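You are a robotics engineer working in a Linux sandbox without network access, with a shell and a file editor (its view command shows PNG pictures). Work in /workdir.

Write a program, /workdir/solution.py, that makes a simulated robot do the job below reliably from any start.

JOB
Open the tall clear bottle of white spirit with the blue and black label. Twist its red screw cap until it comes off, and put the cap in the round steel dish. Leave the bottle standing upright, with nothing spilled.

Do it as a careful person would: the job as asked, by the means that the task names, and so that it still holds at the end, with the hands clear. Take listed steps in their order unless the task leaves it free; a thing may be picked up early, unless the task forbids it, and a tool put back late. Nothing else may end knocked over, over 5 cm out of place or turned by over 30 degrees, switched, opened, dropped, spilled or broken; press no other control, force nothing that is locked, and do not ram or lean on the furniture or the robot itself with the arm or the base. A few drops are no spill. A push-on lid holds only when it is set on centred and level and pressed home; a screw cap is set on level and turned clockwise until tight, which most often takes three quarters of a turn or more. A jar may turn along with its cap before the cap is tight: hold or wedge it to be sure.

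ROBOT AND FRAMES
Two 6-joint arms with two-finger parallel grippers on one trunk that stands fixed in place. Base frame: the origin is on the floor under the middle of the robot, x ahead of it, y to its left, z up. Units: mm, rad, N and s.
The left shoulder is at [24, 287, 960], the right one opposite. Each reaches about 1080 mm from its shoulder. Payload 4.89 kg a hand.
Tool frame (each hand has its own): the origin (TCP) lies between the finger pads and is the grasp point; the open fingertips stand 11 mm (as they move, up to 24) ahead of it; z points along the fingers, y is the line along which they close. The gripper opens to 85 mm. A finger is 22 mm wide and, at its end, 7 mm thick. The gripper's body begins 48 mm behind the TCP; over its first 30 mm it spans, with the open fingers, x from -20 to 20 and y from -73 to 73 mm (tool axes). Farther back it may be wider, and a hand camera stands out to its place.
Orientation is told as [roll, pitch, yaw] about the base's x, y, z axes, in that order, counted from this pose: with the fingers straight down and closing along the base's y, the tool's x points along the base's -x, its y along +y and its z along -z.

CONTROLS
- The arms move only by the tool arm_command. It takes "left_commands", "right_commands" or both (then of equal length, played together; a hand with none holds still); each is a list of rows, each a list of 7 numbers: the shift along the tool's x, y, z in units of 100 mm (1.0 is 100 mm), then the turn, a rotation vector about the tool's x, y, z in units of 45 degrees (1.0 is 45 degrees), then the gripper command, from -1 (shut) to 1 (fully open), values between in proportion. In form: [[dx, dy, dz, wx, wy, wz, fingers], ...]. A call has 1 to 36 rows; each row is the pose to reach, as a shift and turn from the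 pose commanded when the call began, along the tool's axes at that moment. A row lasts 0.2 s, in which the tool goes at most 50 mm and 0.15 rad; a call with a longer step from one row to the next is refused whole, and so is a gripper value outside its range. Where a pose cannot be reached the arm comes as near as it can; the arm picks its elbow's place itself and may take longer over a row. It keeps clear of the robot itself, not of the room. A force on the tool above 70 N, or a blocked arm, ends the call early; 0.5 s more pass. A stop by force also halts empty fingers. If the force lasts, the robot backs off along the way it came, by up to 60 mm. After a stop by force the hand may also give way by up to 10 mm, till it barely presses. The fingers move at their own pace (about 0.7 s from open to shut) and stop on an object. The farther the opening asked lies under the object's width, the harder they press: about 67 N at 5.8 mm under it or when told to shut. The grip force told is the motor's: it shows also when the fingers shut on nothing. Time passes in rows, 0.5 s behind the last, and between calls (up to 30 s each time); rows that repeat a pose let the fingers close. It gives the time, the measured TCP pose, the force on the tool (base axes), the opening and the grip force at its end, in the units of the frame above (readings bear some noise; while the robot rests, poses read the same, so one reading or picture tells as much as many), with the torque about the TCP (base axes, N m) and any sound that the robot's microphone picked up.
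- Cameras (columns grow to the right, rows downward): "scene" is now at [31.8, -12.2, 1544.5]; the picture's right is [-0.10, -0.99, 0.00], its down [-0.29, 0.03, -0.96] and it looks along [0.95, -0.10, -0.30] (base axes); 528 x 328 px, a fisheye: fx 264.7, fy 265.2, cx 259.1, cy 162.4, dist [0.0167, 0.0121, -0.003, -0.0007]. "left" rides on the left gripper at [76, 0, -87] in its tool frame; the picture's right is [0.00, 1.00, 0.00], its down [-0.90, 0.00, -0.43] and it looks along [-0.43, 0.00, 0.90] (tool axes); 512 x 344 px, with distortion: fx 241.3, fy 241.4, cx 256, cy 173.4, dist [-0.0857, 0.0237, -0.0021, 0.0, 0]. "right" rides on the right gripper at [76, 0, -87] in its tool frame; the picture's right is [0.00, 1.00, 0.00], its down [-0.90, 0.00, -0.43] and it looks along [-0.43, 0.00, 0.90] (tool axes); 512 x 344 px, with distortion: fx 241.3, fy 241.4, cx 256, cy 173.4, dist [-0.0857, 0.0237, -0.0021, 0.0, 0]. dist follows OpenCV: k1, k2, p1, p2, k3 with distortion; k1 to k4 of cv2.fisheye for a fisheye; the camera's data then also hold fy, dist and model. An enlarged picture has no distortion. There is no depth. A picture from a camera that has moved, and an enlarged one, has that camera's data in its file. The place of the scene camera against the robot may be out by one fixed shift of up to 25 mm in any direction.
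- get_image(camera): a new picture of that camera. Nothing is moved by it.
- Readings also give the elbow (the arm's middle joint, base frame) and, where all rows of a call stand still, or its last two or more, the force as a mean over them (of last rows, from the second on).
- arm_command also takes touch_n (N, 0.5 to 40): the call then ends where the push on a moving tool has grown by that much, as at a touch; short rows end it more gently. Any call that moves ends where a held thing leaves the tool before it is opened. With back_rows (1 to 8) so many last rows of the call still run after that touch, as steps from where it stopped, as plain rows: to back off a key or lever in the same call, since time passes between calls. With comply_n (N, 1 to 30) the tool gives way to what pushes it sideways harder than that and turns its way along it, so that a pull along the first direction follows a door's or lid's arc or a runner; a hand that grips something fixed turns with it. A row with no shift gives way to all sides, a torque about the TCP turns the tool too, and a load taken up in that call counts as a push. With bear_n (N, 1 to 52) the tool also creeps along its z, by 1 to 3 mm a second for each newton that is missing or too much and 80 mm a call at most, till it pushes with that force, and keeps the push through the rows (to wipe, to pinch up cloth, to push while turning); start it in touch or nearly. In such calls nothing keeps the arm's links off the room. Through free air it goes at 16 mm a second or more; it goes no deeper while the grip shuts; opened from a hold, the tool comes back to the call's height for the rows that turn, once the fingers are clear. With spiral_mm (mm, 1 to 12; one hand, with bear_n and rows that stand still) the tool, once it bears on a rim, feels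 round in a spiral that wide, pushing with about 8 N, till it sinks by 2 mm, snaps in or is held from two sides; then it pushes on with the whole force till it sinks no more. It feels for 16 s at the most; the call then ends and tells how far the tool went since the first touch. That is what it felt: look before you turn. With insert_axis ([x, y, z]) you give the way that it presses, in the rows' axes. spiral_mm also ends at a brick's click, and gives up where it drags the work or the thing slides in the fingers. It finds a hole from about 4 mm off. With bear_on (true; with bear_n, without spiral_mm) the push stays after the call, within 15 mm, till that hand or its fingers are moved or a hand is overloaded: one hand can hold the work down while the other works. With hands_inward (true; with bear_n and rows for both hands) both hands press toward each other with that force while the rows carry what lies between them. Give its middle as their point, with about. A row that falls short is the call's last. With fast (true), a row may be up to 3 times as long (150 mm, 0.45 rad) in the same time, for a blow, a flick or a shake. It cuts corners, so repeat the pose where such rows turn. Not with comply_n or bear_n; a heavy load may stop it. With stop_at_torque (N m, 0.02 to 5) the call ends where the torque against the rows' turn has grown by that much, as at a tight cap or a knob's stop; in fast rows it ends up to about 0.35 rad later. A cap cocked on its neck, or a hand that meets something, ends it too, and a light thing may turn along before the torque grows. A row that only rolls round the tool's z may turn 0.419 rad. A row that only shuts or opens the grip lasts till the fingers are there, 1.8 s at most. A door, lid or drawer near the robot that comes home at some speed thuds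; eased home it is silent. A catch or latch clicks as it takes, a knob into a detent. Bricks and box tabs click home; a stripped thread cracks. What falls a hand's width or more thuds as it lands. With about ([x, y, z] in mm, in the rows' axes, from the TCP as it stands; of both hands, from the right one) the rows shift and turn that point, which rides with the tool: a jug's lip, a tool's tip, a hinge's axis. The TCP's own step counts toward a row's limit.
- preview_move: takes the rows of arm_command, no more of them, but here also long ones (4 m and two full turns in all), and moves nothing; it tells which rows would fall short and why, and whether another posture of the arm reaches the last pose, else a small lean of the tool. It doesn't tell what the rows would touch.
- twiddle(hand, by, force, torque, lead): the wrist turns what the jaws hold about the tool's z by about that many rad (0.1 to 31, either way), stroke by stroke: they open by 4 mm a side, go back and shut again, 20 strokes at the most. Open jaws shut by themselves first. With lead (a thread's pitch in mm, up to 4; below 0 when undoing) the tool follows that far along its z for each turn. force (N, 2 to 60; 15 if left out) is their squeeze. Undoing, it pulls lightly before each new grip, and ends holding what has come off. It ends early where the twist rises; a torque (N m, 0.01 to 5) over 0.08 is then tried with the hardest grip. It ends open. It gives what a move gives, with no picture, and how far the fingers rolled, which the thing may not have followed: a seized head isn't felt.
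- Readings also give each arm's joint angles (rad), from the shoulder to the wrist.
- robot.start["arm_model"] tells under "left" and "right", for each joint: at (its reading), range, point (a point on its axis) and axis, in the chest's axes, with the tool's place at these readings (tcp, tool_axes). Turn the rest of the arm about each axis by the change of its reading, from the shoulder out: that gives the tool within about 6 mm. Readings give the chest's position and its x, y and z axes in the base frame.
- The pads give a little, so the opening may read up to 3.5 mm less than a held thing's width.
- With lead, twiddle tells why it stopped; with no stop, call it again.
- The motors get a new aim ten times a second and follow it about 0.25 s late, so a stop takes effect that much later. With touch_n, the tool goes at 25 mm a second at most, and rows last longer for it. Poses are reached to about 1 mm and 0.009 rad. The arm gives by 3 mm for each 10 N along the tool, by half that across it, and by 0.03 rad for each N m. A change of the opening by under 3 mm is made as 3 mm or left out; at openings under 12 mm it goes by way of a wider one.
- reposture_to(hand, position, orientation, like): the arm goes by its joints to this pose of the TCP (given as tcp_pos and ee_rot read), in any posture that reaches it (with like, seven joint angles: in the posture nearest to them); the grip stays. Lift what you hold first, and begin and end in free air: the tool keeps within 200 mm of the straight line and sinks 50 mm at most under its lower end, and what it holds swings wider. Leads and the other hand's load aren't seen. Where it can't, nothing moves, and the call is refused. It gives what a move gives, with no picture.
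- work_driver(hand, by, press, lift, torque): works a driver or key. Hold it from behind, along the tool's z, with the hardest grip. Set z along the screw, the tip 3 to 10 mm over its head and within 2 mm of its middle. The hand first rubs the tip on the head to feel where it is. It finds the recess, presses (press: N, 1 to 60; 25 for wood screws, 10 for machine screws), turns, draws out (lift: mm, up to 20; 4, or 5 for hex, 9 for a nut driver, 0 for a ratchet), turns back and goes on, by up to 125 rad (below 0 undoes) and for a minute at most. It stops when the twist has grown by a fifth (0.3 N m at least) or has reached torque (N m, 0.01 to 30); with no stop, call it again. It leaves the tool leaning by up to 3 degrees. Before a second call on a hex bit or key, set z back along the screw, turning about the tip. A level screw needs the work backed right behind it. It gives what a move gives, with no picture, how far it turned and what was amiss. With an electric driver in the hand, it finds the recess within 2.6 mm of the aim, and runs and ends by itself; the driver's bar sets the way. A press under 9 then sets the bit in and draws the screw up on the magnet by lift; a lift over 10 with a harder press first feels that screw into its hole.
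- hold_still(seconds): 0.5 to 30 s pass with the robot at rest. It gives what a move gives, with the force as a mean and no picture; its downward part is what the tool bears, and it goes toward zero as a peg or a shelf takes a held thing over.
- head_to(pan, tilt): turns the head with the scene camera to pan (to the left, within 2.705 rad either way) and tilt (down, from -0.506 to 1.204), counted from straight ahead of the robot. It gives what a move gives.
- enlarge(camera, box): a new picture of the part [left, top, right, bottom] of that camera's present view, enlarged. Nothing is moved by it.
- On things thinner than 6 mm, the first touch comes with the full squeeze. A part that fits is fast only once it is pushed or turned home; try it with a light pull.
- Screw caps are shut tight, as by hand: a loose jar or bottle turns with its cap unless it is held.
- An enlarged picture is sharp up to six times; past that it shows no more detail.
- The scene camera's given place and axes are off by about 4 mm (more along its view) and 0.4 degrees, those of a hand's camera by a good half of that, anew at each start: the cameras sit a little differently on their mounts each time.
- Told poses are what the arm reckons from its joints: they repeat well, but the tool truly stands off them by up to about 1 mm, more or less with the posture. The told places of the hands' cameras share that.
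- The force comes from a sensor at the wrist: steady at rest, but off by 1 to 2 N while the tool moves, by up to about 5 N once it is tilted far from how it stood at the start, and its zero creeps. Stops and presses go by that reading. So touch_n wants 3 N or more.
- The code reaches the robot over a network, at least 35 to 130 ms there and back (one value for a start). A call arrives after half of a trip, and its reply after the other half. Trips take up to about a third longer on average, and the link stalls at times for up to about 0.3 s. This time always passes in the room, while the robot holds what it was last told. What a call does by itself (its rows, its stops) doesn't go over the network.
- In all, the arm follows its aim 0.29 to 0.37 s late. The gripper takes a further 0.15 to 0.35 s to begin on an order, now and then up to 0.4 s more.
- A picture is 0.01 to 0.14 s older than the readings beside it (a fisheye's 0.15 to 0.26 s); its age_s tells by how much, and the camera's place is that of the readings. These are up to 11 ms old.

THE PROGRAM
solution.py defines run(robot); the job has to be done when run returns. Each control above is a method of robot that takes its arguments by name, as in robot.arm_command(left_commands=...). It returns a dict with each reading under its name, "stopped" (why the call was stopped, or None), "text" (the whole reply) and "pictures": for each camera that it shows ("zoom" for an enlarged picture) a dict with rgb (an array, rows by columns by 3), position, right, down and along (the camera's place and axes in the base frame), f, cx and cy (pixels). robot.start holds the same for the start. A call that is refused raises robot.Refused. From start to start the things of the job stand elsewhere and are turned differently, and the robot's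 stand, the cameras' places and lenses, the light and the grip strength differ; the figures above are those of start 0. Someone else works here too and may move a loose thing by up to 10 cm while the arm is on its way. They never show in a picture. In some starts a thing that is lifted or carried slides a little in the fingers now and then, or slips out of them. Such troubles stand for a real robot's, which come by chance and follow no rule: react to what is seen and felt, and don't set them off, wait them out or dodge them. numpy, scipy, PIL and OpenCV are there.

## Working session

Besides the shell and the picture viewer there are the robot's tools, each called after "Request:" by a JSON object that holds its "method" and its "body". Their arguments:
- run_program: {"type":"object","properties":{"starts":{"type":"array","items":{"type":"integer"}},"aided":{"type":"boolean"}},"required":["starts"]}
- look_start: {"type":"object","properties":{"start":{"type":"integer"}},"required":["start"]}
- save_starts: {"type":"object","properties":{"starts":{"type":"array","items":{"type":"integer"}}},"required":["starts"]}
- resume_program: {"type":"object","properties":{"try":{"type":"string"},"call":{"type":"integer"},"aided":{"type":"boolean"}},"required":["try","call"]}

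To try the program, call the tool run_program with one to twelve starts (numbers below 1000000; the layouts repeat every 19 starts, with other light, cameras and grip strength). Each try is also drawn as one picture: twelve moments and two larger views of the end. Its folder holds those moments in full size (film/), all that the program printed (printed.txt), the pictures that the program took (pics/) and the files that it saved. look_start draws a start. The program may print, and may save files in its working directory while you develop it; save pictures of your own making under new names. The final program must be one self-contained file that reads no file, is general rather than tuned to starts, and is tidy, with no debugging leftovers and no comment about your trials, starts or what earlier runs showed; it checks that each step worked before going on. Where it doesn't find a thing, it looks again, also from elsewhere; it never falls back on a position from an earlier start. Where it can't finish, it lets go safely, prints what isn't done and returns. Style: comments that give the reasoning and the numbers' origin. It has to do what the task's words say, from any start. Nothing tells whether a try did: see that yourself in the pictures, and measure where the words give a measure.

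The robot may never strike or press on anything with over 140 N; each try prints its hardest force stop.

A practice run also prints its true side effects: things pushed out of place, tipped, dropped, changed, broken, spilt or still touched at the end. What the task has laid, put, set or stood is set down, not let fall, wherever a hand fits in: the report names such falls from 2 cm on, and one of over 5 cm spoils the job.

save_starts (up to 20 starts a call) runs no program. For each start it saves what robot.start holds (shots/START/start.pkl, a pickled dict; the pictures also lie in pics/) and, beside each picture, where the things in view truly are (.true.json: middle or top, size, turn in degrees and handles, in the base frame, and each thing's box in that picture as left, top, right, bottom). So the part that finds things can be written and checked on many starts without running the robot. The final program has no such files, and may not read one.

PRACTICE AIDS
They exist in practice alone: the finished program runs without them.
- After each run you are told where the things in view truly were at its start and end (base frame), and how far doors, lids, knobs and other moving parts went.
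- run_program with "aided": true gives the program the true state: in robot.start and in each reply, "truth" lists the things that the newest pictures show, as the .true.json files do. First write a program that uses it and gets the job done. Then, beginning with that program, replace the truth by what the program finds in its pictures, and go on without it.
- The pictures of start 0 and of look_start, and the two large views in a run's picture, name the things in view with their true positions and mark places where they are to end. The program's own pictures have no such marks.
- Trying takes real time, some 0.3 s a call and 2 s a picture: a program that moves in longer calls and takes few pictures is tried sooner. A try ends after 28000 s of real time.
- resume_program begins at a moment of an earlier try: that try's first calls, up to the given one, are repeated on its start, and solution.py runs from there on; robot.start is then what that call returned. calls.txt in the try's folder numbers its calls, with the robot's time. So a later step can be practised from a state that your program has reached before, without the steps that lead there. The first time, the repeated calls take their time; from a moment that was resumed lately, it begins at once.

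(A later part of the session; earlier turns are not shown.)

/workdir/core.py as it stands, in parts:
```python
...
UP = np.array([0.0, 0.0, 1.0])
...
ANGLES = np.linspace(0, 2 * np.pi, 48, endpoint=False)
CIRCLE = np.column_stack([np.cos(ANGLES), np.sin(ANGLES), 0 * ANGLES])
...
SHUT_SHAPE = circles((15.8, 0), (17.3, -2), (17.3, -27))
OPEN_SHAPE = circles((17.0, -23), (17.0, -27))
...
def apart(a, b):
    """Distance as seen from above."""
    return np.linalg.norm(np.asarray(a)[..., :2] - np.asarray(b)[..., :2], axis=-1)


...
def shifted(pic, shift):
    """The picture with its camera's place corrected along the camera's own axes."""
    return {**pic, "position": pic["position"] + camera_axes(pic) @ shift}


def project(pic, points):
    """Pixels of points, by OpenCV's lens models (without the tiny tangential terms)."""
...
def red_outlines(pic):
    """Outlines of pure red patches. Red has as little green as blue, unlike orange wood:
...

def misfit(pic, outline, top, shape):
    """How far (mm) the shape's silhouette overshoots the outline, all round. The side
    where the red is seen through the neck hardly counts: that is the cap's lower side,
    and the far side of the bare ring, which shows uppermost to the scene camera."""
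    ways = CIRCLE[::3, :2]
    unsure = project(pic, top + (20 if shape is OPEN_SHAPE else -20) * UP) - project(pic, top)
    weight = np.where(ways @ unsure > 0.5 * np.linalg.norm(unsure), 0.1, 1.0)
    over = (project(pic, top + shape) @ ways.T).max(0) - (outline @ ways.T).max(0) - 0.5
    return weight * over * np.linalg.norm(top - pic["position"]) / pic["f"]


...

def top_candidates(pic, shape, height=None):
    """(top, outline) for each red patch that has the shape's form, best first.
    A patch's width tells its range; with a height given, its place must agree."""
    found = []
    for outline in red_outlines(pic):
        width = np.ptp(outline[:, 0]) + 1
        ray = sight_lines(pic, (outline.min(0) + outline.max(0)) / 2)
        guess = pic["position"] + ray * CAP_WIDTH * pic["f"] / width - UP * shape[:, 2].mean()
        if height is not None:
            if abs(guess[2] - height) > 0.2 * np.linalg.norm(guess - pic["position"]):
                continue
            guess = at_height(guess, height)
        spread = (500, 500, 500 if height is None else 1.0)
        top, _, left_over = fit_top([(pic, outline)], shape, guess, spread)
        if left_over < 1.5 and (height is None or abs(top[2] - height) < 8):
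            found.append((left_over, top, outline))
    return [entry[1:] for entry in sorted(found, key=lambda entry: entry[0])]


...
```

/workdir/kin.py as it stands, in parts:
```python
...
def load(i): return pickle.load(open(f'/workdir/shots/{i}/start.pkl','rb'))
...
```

```bash
cd /workdir && grep -h -E "^#.*(calibrate|measure_scene)" runs/013*/log.txt | grep -v measure_scene | sed -e 's/  */ /g' -e 's/\[ /[/g' -e 's/ \]/]/g' -e 's/top \[[^]]*\]//' -e 's/tilt.*shift//' -e 's/(left,.*) ->/L/' -e 's/(right,.*) ->/R/' | cut -c1-120
```

```text
#20 calibrateR True  err [0.7 -0.3 0.9]  {'s': '[0. 0. 0.]', 'r': '[-1.5 -2.3 -0.9]', 'l': '[0. 0. 0.]'}
#36 calibrateL True  err [3.8 -3.5 -0.]  {'s': '[-2.8 8.2 6.8]', 'r': '[-1.5 -2.3 -0.9]', 'l': '[-0.7 -0.3 -1.5]'}
#57 calibrateR True  err [1.4 -0.2 -1.]  {'s': '[-2.8 8.2 6.8]', 'r': '[-1.4 -3.2 -1.]', 'l': '[-0.7 -0.3 -1.5]'}
#20 calibrateL True  err [3.7 -0.7 0.1]  {'s': '[0. 0. 0.]', 'r': '[0. 0. 0.]', 'l': '[1.2 2.5 0.8]'}
#80 calibrateR True  err [-0.8 0.7 -0.1]  {'s': '[7.3 16.4 8.1]', 'r': '[3.4 -1.3 -1.9]', 'l': '[1.2 2.5 0.8]'}
#20 calibrateL True  err [6.4 -1.4 -2.2]  {'s': '[0. 0. 0.]', 'r': '[0. 0. 0.]', 'l': '[0.5 -2.8 -0.8]'}
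#36 calibrateR True  err [5.9 4.6 -1.7]  {'s': '[2.7 9.3 3.6]', 'r': '[-0.9 -2.4 -0.1]', 'l': '[0.5 -2.8 -0.8]'}
#57 calibrateL True  err [1. 0.6 -3.2]  {'s': '[2.7 9.3 3.6]', 'r': '[-0.9 -2.4 -0.1]', 'l': '[0.5 -2. -4.]'}
#20 calibrateR True  err [3.2 1.6 -0.7]  {'s': '[0. 0. 0.]', 'r': '[-1.7 -3.1 -0.8]', 'l': '[0. 0. 0.]'}
#36 calibrateL True  err [7.9 -5.1 -0.8]  {'s': '[-1.4 18.4 15.1]', 'r': '[-1.7 -3.1 -0.8]', 'l': '[1.2 -1.6 -0.7]'}
#122 calibrateR True  err [0.5 1.4 -2.]  {'s': '[-1.4 18.4 15.1]', 'r': '[-1. -3. -2.]', 'l': '[1.2 -1.6 -0.7]'}
#20 calibrateR True  err [5.4 2.4 -0.6]  {'s': '[0. 0. 0.]', 'r': '[-1.3 -1.8 -0.7]', 'l': '[0. 0. 0.]'}
#36 calibrateL True  err [7.4 -3.6 -1.9]  {'s': '[-0.6 3.4 2.4]', 'r': '[-1.3 -1.8 -0.7]', 'l': '[-1.1 -1.2 -3.]'}
#87 calibrateR True  err [0.6 0.7 -3.2]  {'s': '[-0.6 3.4 2.4]', 'r': '[-1.1 -1.4 -1.8]', 'l': '[-1.1 -1.2 -3.]'}
#20 calibrateR True  err [4.2 2.4 -1.]  {'s': '[0. 0. 0.]', 'r': '[0.3 -0.4 -0.2]', 'l': '[0. 0. 0.]'}
#36 calibrateL True  err [4.6 -1.7 0.2]  {'s': '[8.1 15. 2.4]', 'r': '[0.3 -0.4 -0.2]', 'l': '[-2.9 -0.7 0.9]'}
#87 calibrateR True  err [0.1 0.4 -1.4]  {'s': '[8.1 15. 2.4]', 'r': '[-0. 0.4 -5.]', 'l': '[-2.9 -0.7 0.9]'}
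#20 calibrateL True  err [7.6 -2.7 -2.2]  {'s': '[0. 0. 0.]', 'r': '[0. 0. 0.]', 'l': '[2.6 -2.6 -0.8]'}
#84 calibrateR True  err [2.5 -1.8 -3.6]  {'s': '[-0.3 17.7 15.9]', 'r': '[-1. -0.1 -2.6]', 'l': '[2.6 -2.6 -0.8]'}
#20 calibrateL True  err [2.2 -0.7 -0.5]  {'s': '[0. 0. 0.]', 'r': '[0. 0. 0.]', 'l': '[1.5 0.2 0.1]'}
#78 calibrateR True  err [0.2 -0.1 -1.6]  {'s': '[2. 1.8 8.8]', 'r': '[-0.5 -0.1 -0.5]', 'l': '[1.5 0.2 0.1]'}
#20 calibrateR True  err [5.7 2.1 -0.3]  {'s': '[0. 0. 0.]', 'r': '[2.3 -3.3 -0.8]', 'l': '[0. 0. 0.]'}
#36 calibrateL True  err [5.1 -2.3 -1.]  {'s': '[-5.3 1.1 4.6]', 'r': '[2.3 -3.3 -0.8]', 'l': '[-0.8 -2.6 -3.3]'}
#88 calibrateR True  err [2.2 0.2 -2.3]  {'s': '[-5.3 1.1 4.6]', 'r': '[1. -3.6 -2.5]', 'l': '[-0.8 -2.6 -3.3]'}
#20 calibrateR True  err [7. 1.8 -1.6]  {'s': '[0. 0. 0.]', 'r': '[1.7 -1.9 -0.7]', 'l': '[0. 0. 0.]'}
#36 calibrateL True  err [8.2 -5.8 -2.4]  {'s': '[1. 10.9 3.8]', 'r': '[1.7 -1.9 -0.7]', 'l': '[1.4 -4.3 -3.8]'}
#88 calibrateR True  err [-0.3 0.3 -3.8]  {'s': '[1. 10.9 3.8]', 'r': '[1.6 -1. -2.8]', 'l': '[1.4 -4.3 -3.8]'}
#20 calibrateL True  err [6.6 -3.4 -1.3]  {'s': '[0. 0. 0.]', 'r': '[0. 0. 0.]', 'l': '[-0. -1.1 -0.5]'}
#82 calibrateR True  err [-0.3 0.2 -2.1]  {'s': '[1.3 1.8 3.]', 'r': '[1.2 -4.3 0.2]', 'l': '[-0. -1.1 -0.5]'}
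#20 calibrateL True  err [12.4 -5.2 -4.]  {'s': '[0. 0. 0.]', 'r': '[0. 0. 0.]', 'l': '[1.1 -7.6 -1.]'}
#258 calibrateR True  err [4.1 -1.7 -4.5]  {'s': '[-7.7 10.9 15.2]', 'r': '[-1.4 -1.1 2.6]', 'l': '[1.1 -7.6 -1.]'}
```

```bash
cd /workdir && cat > t7.py <<'EOF'
import pickle,glob,numpy as np
from core import *
np.set_printoptions(precision=1,suppress=True,linewidth=220)
S=[]
for f in sorted(glob.glob('runs/01[23]_*/dev.pkl')):
    D=pickle.load(open(f,'rb'))
    for n,cam,p,T,sh in D['pics']:
        b=T.get('white spirit bottle'); l=T.get('lid')
        if b is None or b['tilt']>0: continue
        top=np.array(b['centre'])+[0,0,125.]
        if abs(top[2]-1046)>1: continue
        c=project(p,top-15*UP); ol=[o for o in red_outlines(p) if np.linalg.norm((o.min(0)+o.max(0))/2-c)<30*p['f']/np.linalg.norm(top-p['position'])]
        if not ol: continue
        o=max(ol,key=len); area=cv2.contourArea(o.astype(np.float32))*(np.linalg.norm(top-p['position'])/p['f'])**2
        S.append(dict(run=f.split('/')[1],n=n,cam=cam,p={k:v for k,v in p.items() if k!='rgb'},o=o,top=top,area=area,sh=sh))
pickle.dump(S,open('sight.pkl','wb'))
EOF
python3 t7.py; cat > t8.py <<'EOF'
import pickle,numpy as np
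from core import *
np.set_printoptions(precision=1,suppress=True,linewidth=220)
S=pickle.load(open('sight.pkl','rb'))
G={}
for s in S:
    p=s['p']; top=s['top']; d=top-p['position']; r=np.linalg.norm(d); el=np.degrees(np.arcsin(d[2]/r))
    if s['area']<600: continue
    up=project(p,top+5*UP)-project(p,top); a0=np.arctan2(up[1],up[0])
    ways=np.stack([np.cos(a0+ANGLES[::6]),np.sin(a0+ANGLES[::6])],-1)
    z=d@p['along']
    over=((project(p,top+SHUT_SHAPE)@ways.T).max(0)-(s['o']@ways.T).max(0)-0.5)*z/p['f']
    G.setdefault((s['cam']=='scene',int(round(el/15)*15),int(round(r/100)*100) if s['cam']!='scene' else 0),[]).append(np.r_[over,over[2]+over[6],over[0]+over[4]])
for k in sorted(G):
    a=np.array(G[k]); print(k,len(a),'mean',a.mean(0),'sd',a.std(0)[[0,2,4,8,9]])
EOF
python3 t8.py
```

```text
(False, -60, 100) 7 mean [0.3 0.2 0.1 0.4 0.8 1.5 1.5 1.1 1.6 1.1] sd [1.4 0.9 1.  0.4 0.7]
(False, -60, 200) 17 mean [ 0.1 -0.1 -0.1  0.2  0.7  1.2  1.1  0.9  1.1  0.7] sd [1.7 1.7 1.5 0.6 0.5]
(False, -15, 300) 20 mean [ 0.2 -0.  -0.3 -0.2 -0.4  0.2  0.4  0.3  0.1 -0.2] sd [2.1 2.3 1.4 0.8 1.1]
(False, 0, 300) 40 mean [-0.3  0.3  0.3  0.5 -0.2  0.4  0.2  0.   0.5 -0.6] sd [2.  1.4 1.6 0.5 1. ]
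(False, 30, 200) 56 mean [-0.1 -0.6 -0.   5.6 11.   4.7  1.3  0.6  1.3 10.9] sd [1.3 1.1 2.7 1.1 2.9]
(False, 30, 300) 83 mean [-0.2 -0.6  0.5  5.3  9.4  4.4  1.4  0.2  1.8  9.2] sd [1.1 1.6 1.7 1.9 1.2]
(True, -30, 0) 309 mean [-12.5 -10.5  -2.9   6.4  11.7   9.8   2.   -7.4  -0.9  -0.8] sd [6.3 7.3 6.  1.4 1.8]
```

```bash
cd /workdir && python3 - <<'EOF'
s=open('core.py').read()
def rep(a,b):
    global s
    assert s.count(a)==1,(s.count(a),a)
    s=s.replace(a,b)
def between(a,b,new):
    global s
    i=s.index(a); j=s.index(b,i); s=s[:i]+new+s[j:]
between("def misfit(","def top_candidates(",'''def misfit(pic, outline, top, shape, blur):
    """How far (mm) the shape's silhouette, widened by blur, overshoots the outline all round.
    The side where the red is seen through the neck hardly counts: that is the cap's lower
    side, and the far side of the bare ring, which shows uppermost to the scene camera."""
    ways = CIRCLE[::3, :2]
    unsure = project(pic, top + (20 if shape is OPEN_SHAPE else -20) * UP) - project(pic, top)
    weight = np.where(ways @ unsure > 0.3 * np.linalg.norm(unsure), 0.04, 1.0)
    over = (project(pic, top + shape) @ ways.T).max(0) - (outline @ ways.T).max(0) - 0.5
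    return weight * (over * ((top - pic["position"]) @ pic["along"]) / pic["f"] + blur)


def fit_top(sightings, shape, guess, spread, camera_spread=1e-3):
    """Fit the bottle's top, and the camera's shift, to pairs of picture and outline. The
    spreads say how well each is known beforehand. Outlines are good to 0.5 mm, and blur
    or glints make a whole one wider or narrower by about as much.
    Gives the top, the shift, and the misfit that is left."""
    def misfits(x):
        return np.concatenate([misfit(shifted(pic, x[3:6]), outline, guess + x[:3], shape, blur)
                               for (pic, outline), blur in zip(sightings, x[6:])])

    known = np.r_[np.broadcast_to(spread, 3), [camera_spread] * 3, [0.5] * len(sightings)]
    x = least_squares(lambda x: np.r_[misfits(x) / 0.5, x / known], np.zeros(len(known)),
                      loss="soft_l1", x_scale=np.minimum(known, 5)).x
    return guess + x[:3], x[3:6], np.sqrt(np.mean(misfits(x) ** 2))


''')
open('core.py','w').write(s)
EOF
cat > t9.py <<'EOF'
import pickle,numpy as np,sys,importlib
C=importlib.import_module(sys.argv[1]); from core import *
np.set_printoptions(precision=1,suppress=True,linewidth=220)
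S=pickle.load(open('sight.pkl','rb'))
runs=sorted({s['run'] for s in S})
for r in runs:
    A=[s for s in S if s['run']==r and s['cam']=='scene']
    sh=[s for s in A if s['area']>600]; 
    a=[s for s in sh if s['n']==21][0]
    shift=C.fit_top([(a['p'],a['o'])],C.SHUT_SHAPE,a['top'],1e-3,10.)[1]
    E=[];R=[]
    for s in A:
        if s['n']<28: continue
        shape=C.SHUT_SHAPE if s['area']>600 else C.OPEN_SHAPE
        t,_,lo=C.fit_top([(shifted(s['p'],shift),s['o'])],shape,s['top'],(50,50,1e-3))
        if lo<1.5 and apart(t,s['top'])<20: (E if s['area']>600 else R).append(np.r_[(t-s['top'])[:2],lo])
    E=np.array(E);R=np.array(R).reshape(-1,3)
    print(r[4:],shift,len(E),np.percentile(E[:,0],[5,95]),np.percentile(E[:,1],[5,95]),E[:,2].max().round(1),'ring',len(R),*([np.percentile(R[:,0],[5,95]),np.percentile(R[:,1],[5,95]),R[:,2].max().round(1)] if len(R) else []))
EOF
python3 t9.py core
```

```text
start2 [0.6 7.2 1.7] 7 [-1.1  1.8] [-0.4  0.3] 0.3 ring 4 [-5.9 -1.3] [0.3 0.8] 0.2
start0 [-3.4 10.2  0.2] 6 [-0.2  0.4] [-0.3 -0.1] 0.3 ring 5 [-4.5 -3. ] [0.1 0.7] 0.2
start1 [ 6.9 18.9  2.8] 12 [-1.1  0.1] [-1.1  0.1] 0.3 ring 3 [-4.2 -2.6] [0.  0.1] 0.2
start10 [ 0.9 11.   0.3] 5 [-0.1  0.1] [0.  0.3] 0.1 ring 6 [-14.2  -1.9] [-9.8 -0.4] 1.2
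start12 [-0.8 20.5  4.2] 23 [-1.9  1.5] [-0.9 -0.1] 0.4 ring 13 [-1.7  0.2] [-0.8  0. ] 0.2
start13 [2.  5.7 0.1] 12 [-0.7  0.3] [-1.5 -0. ] 0.4 ring 3 [-4.9 -3.2] [0.  0.4] 0.2
start15 [10.7 16.4  0.5] 11 [-2.  0.] [-0.9 -0.1] 0.9 ring 54 [-2.5 -1.1] [-0.2  0.8] 0.2
start17 [-2.5 21.9  1.4] 10 [-1.6  0. ] [-4.6  0. ] 0.8 ring 1 [-3.7 -3.7] [-0.5 -0.5] 0.1
start3 [2.2 3.4 1.4] 11 [-0.8  0.3] [-2.3 -0.2] 0.2 ring 1 [-3.1 -3.1] [-0.3 -0.3] 0.1
start4 [-2.9  3.7  1.9] 12 [-4.2  0.3] [-0.3  1.3] 1.0 ring 5 [0.6 2.6] [-0.7 -0.1] 0.3
start5 [ 3.1 13.2  0.5] 12 [-0.8  0.6] [-0.6  0.4] 0.2 ring 10 [-3.7 -1.3] [-0.8  0.2] 0.2
start6 [-2.3  4.5 -1. ] 12 [-0.4  1. ] [-0.2  1.7] 0.3 ring 3 [-4.8 -2.3] [0.6 1.1] 0.2
start8 [-12.7  15.5  -0.3] 64 [-3.8 -0.1] [-2.3  0.1] 0.3 ring 1 [-3.8 -3.8] [0.2 0.2] 0.2
```

```bash
cd /workdir && for d in runs/013*; do echo -n "${d:9} "; n=$(grep -m1 "take_cap" $d/log.txt | cut -d' ' -f1); grep -B12 -m1 "take_cap" $d/log.txt | grep -m1 -E "take_bottle" | sed -e 's/.*yaw/yaw/' -e 's/tcp.*//' | tr '\n' ' '; grep -A3 -m1 "take_cap" $d/log.txt | tail -3 | sed -e 's/  */ /g' -e 's/.*\] F/F/' -e 's/ q [^ ]* / /' -e "s/'strokes.*stopped://" -e "s/it has come off its thread and is still held/OFF/" -e "s/'fingers rolled://"| tr '\n' '|' | cut -c1-190;  grep -m1 "unscrew" $d/log.txt | sed -e 's/.*yaw/   yaw/' | tr '\n' ' '; grep -A40 -m1 "open_bottle" $d/log.txt | grep -m1 "arm l.* w [67]" | sed -e 's/.*Mz [^ ]*//' -e 's/ q.*//' | tr '\n' ' '; grep -m1 dish_pose $d/log.txt | sed -e 's/  */ /g' -e 's/.*-> //' -e 's/score.*//' | tr '\n' ' '; grep -m1 "put_cap" $d/log.txt | sed -e 's/.*lid/lid/' | tr '\n' ' '; grep "cap_in_dish" $d/log.txt | sed -e 's/.*-> //' | cut -c1-1 | tr '\n' ' '; echo; done
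```

```text
start0 yaw 142.0  F [-0.2, -0.5, 2.5] Mz -0.02 w 34.0 66.8 1.602 |F [0.0, 0.6, -0.7] Mz 0.0 w 34.0 66.7 -2.578 [ -4.189',  OFF']|F [0.1, 0.6, -0.4] Mz 0.0 w 34.0 66.6 -2.578 |
   yaw 142.0 ((0.00,-2.60,[ 825.8 -230. 826. ],arr),94.98)  lid [828.0, -231.0, 825.0] 0 T F 
start1 yaw -107.0  F [-2.1, -0.6, 0.4] Mz -0.05 w 34.4 78.9 1.602 |F [-0.4, 0.1, -0.7] Mz -0.01 w 34.4 78.6 -2.59 [ -4.189',  OFF']|F [0.0, 0.1, -0.7] Mz -0.01 w 34.4 79.0 -2.59 |
   yaw -107.0  w 68.8 27.8 ((0.00,-2.60,[ 828.4 -147. 825.9],arr),53.55)  lid [824.0, -145.0, 825.0] 0 T F 
start10 yaw -85.0  F [-0.1, 1.8, 2.4] Mz -0.04 w 34.5 68.4 -1.592 |F [-0.6, 0.3, -0.6] Mz 0.0 w 34.5 68.6 2.59 [ -4.189',  OFF']|F [-0.6, 0.1, -1.1] Mz -0.02 w 34.5 68.7 2.59 |
   yaw -85.0 ((0.00,-1.30,[843.5 18.3 823.8],arr),-14.95)  lid [781.0, -56.0, 825.0] 0 T T 
start12 yaw -21.0  F [0.9, 0.0, 3.4] Mz -0.05 w 34.3 69.5 1.604 |F [0.4, 0.9, -0.8] Mz 0.0 w 34.3 68.9 -2.587 [ -4.189',  OFF']|F [0.1, 0.7, 0.5] Mz -0.01 w 34.3 69.6 -2.587 |
   yaw -21.0  w 72.1 0.7 ((0.00,-2.60,[ 894.2 -462. 825. ],arr),185.05)  lid [891.0, -464.0, 825.0] 0 T F 
start13 yaw 88.0  F [0.3, 0.6, 1.6] Mz -0.04 w 34.3 71.7 1.604 |F [0.5, -0.3, -0.6] Mz -0.03 w 34.3 71.6 -2.588 [ -4.189',  OFF']|F [0.6, 0.0, -0.3] Mz -0.01 w 34.3 71.9 -2.588 |
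   yaw 88.0  w 70.5 33.0 ((0.00,-2.60,[ 867.5 -241. 823.8],arr),57.73)  lid [863.0, -239.0, 825.0] 0 T F 
start15 yaw -115.0  F [0.7, -0.4, 2.2] Mz -0.03 w 33.9 82.2 1.599 |F [0.1, -0.4, 0.4] Mz -0.01 w 33.9 82.0 -2.587 [ -4.189',  OFF']|F [0.0, 0.0, -0.1] Mz 0.0 w 33.9 81.9 -2.587 |
   yaw -115.0  w 68.8 30.2 ((0.00,1.30,[ 881.1 -122. 825.6],arr),-7.75)  
start17 yaw -15.0  F [-2.0, 1.4, 1.9] Mz -0.04 w 34.4 81.2 1.604 |F [0.3, -0.3, -0.6] Mz 0.0 w 34.4 81.8 -2.58 [ -4.189',  OFF']|F [0.5, -0.2, -0.8] Mz -0.01 w 34.4 82.1 -2.58 |
   yaw -15.0  w 69.5 36.1 ((0.00,-2.60,[ 860. -397. 823.4],arr),159.86)  lid [856.0, -388.0, 825.0] 0 T F 
start3 yaw 161.0  F [0.7, 0.3, 2.8] Mz -0.04 w 33.9 67.6 1.606 |F [-0.4, -0.1, -0.7] Mz 0.0 w 33.9 67.6 -2.59 [ -4.189',  OFF']|F [-0.3, -0.1, -0.5] Mz -0.02 w 33.9 67.9 -2.59 |
   yaw 162.0  w 69.7 20.6 ((0.00,-2.60,[ 798.2 -488. 825.4],arr),348.05)  lid [794.0, -483.0, 825.0] 0 T F 
start4 yaw -176.0  F [-1.1, 1.7, 1.9] Mz 0.0 w 34.3 77.9 1.59 |F [-0.4, -0.1, -0.6] Mz 0.0 w 34.3 76.9 -2.592 [ -4.189',  OFF']|F [-0.4, 0.1, -1.1] Mz 0.03 w 34.3 77.0 -2.592 |
   yaw -176.0  w 68.6 32.9 ((0.00,-2.60,[742. -41.3 824.7],arr),-12.60)  lid [747.0, 30.0, 825.0] 0 T F 
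start5 yaw -80.0  F [0.3, 0.2, 2.3] Mz -0.04 w 34.6 65.8 1.607 |F [-0.5, -0.4, -0.3] Mz -0.01 w 34.6 66.1 -2.585 [ -4.189',  OFF']|F [-0.4, -0.6, -0.9] Mz -0.01 w 34.6 66.1 -2.585 |
   yaw -76.0  w 69.5 19.7 ((0.00,-2.60,[ 819.2 -183. 823.2],arr),58.55)  lid [812.0, -184.0, 825.0] 0 T F 
start6 yaw -15.0  F [0.3, -0.4, 2.6] Mz -0.03 w 34.0 85.5 1.607 |F [-0.3, 0.1, -1.0] Mz 0.0 w 34.0 85.5 -2.585 [ -4.189',  OFF']|F [-0.4, 0.3, -0.7] Mz 0.0 w 34.0 86.0 -2.585 |
   yaw -15.0  w 68.9 28.6 ((0.00,-2.60,[ 818.2 -139. 824.9],arr),51.33)  lid [817.0, -131.0, 825.0] 0 T F 
start8 yaw 19.0  F [-0.2, 1.6, 2.4] Mz -0.06 w 34.8 71.0 1.611 |F [-0.2, 1.0, -1.4] Mz -0.01 w 34.5 70.9 -2.571 [ -4.189',  OFF']|F [0.2, 0.9, -0.1] Mz -0.03 w 34.5 70.5 -2.573 |
   yaw 19.0  w 70.8 28.7 ((0.00,-2.60,[ 888.4 -398. 822.5],arr),166.23)  lid [887.0, -388.0, 825.0] 0 T F 
```

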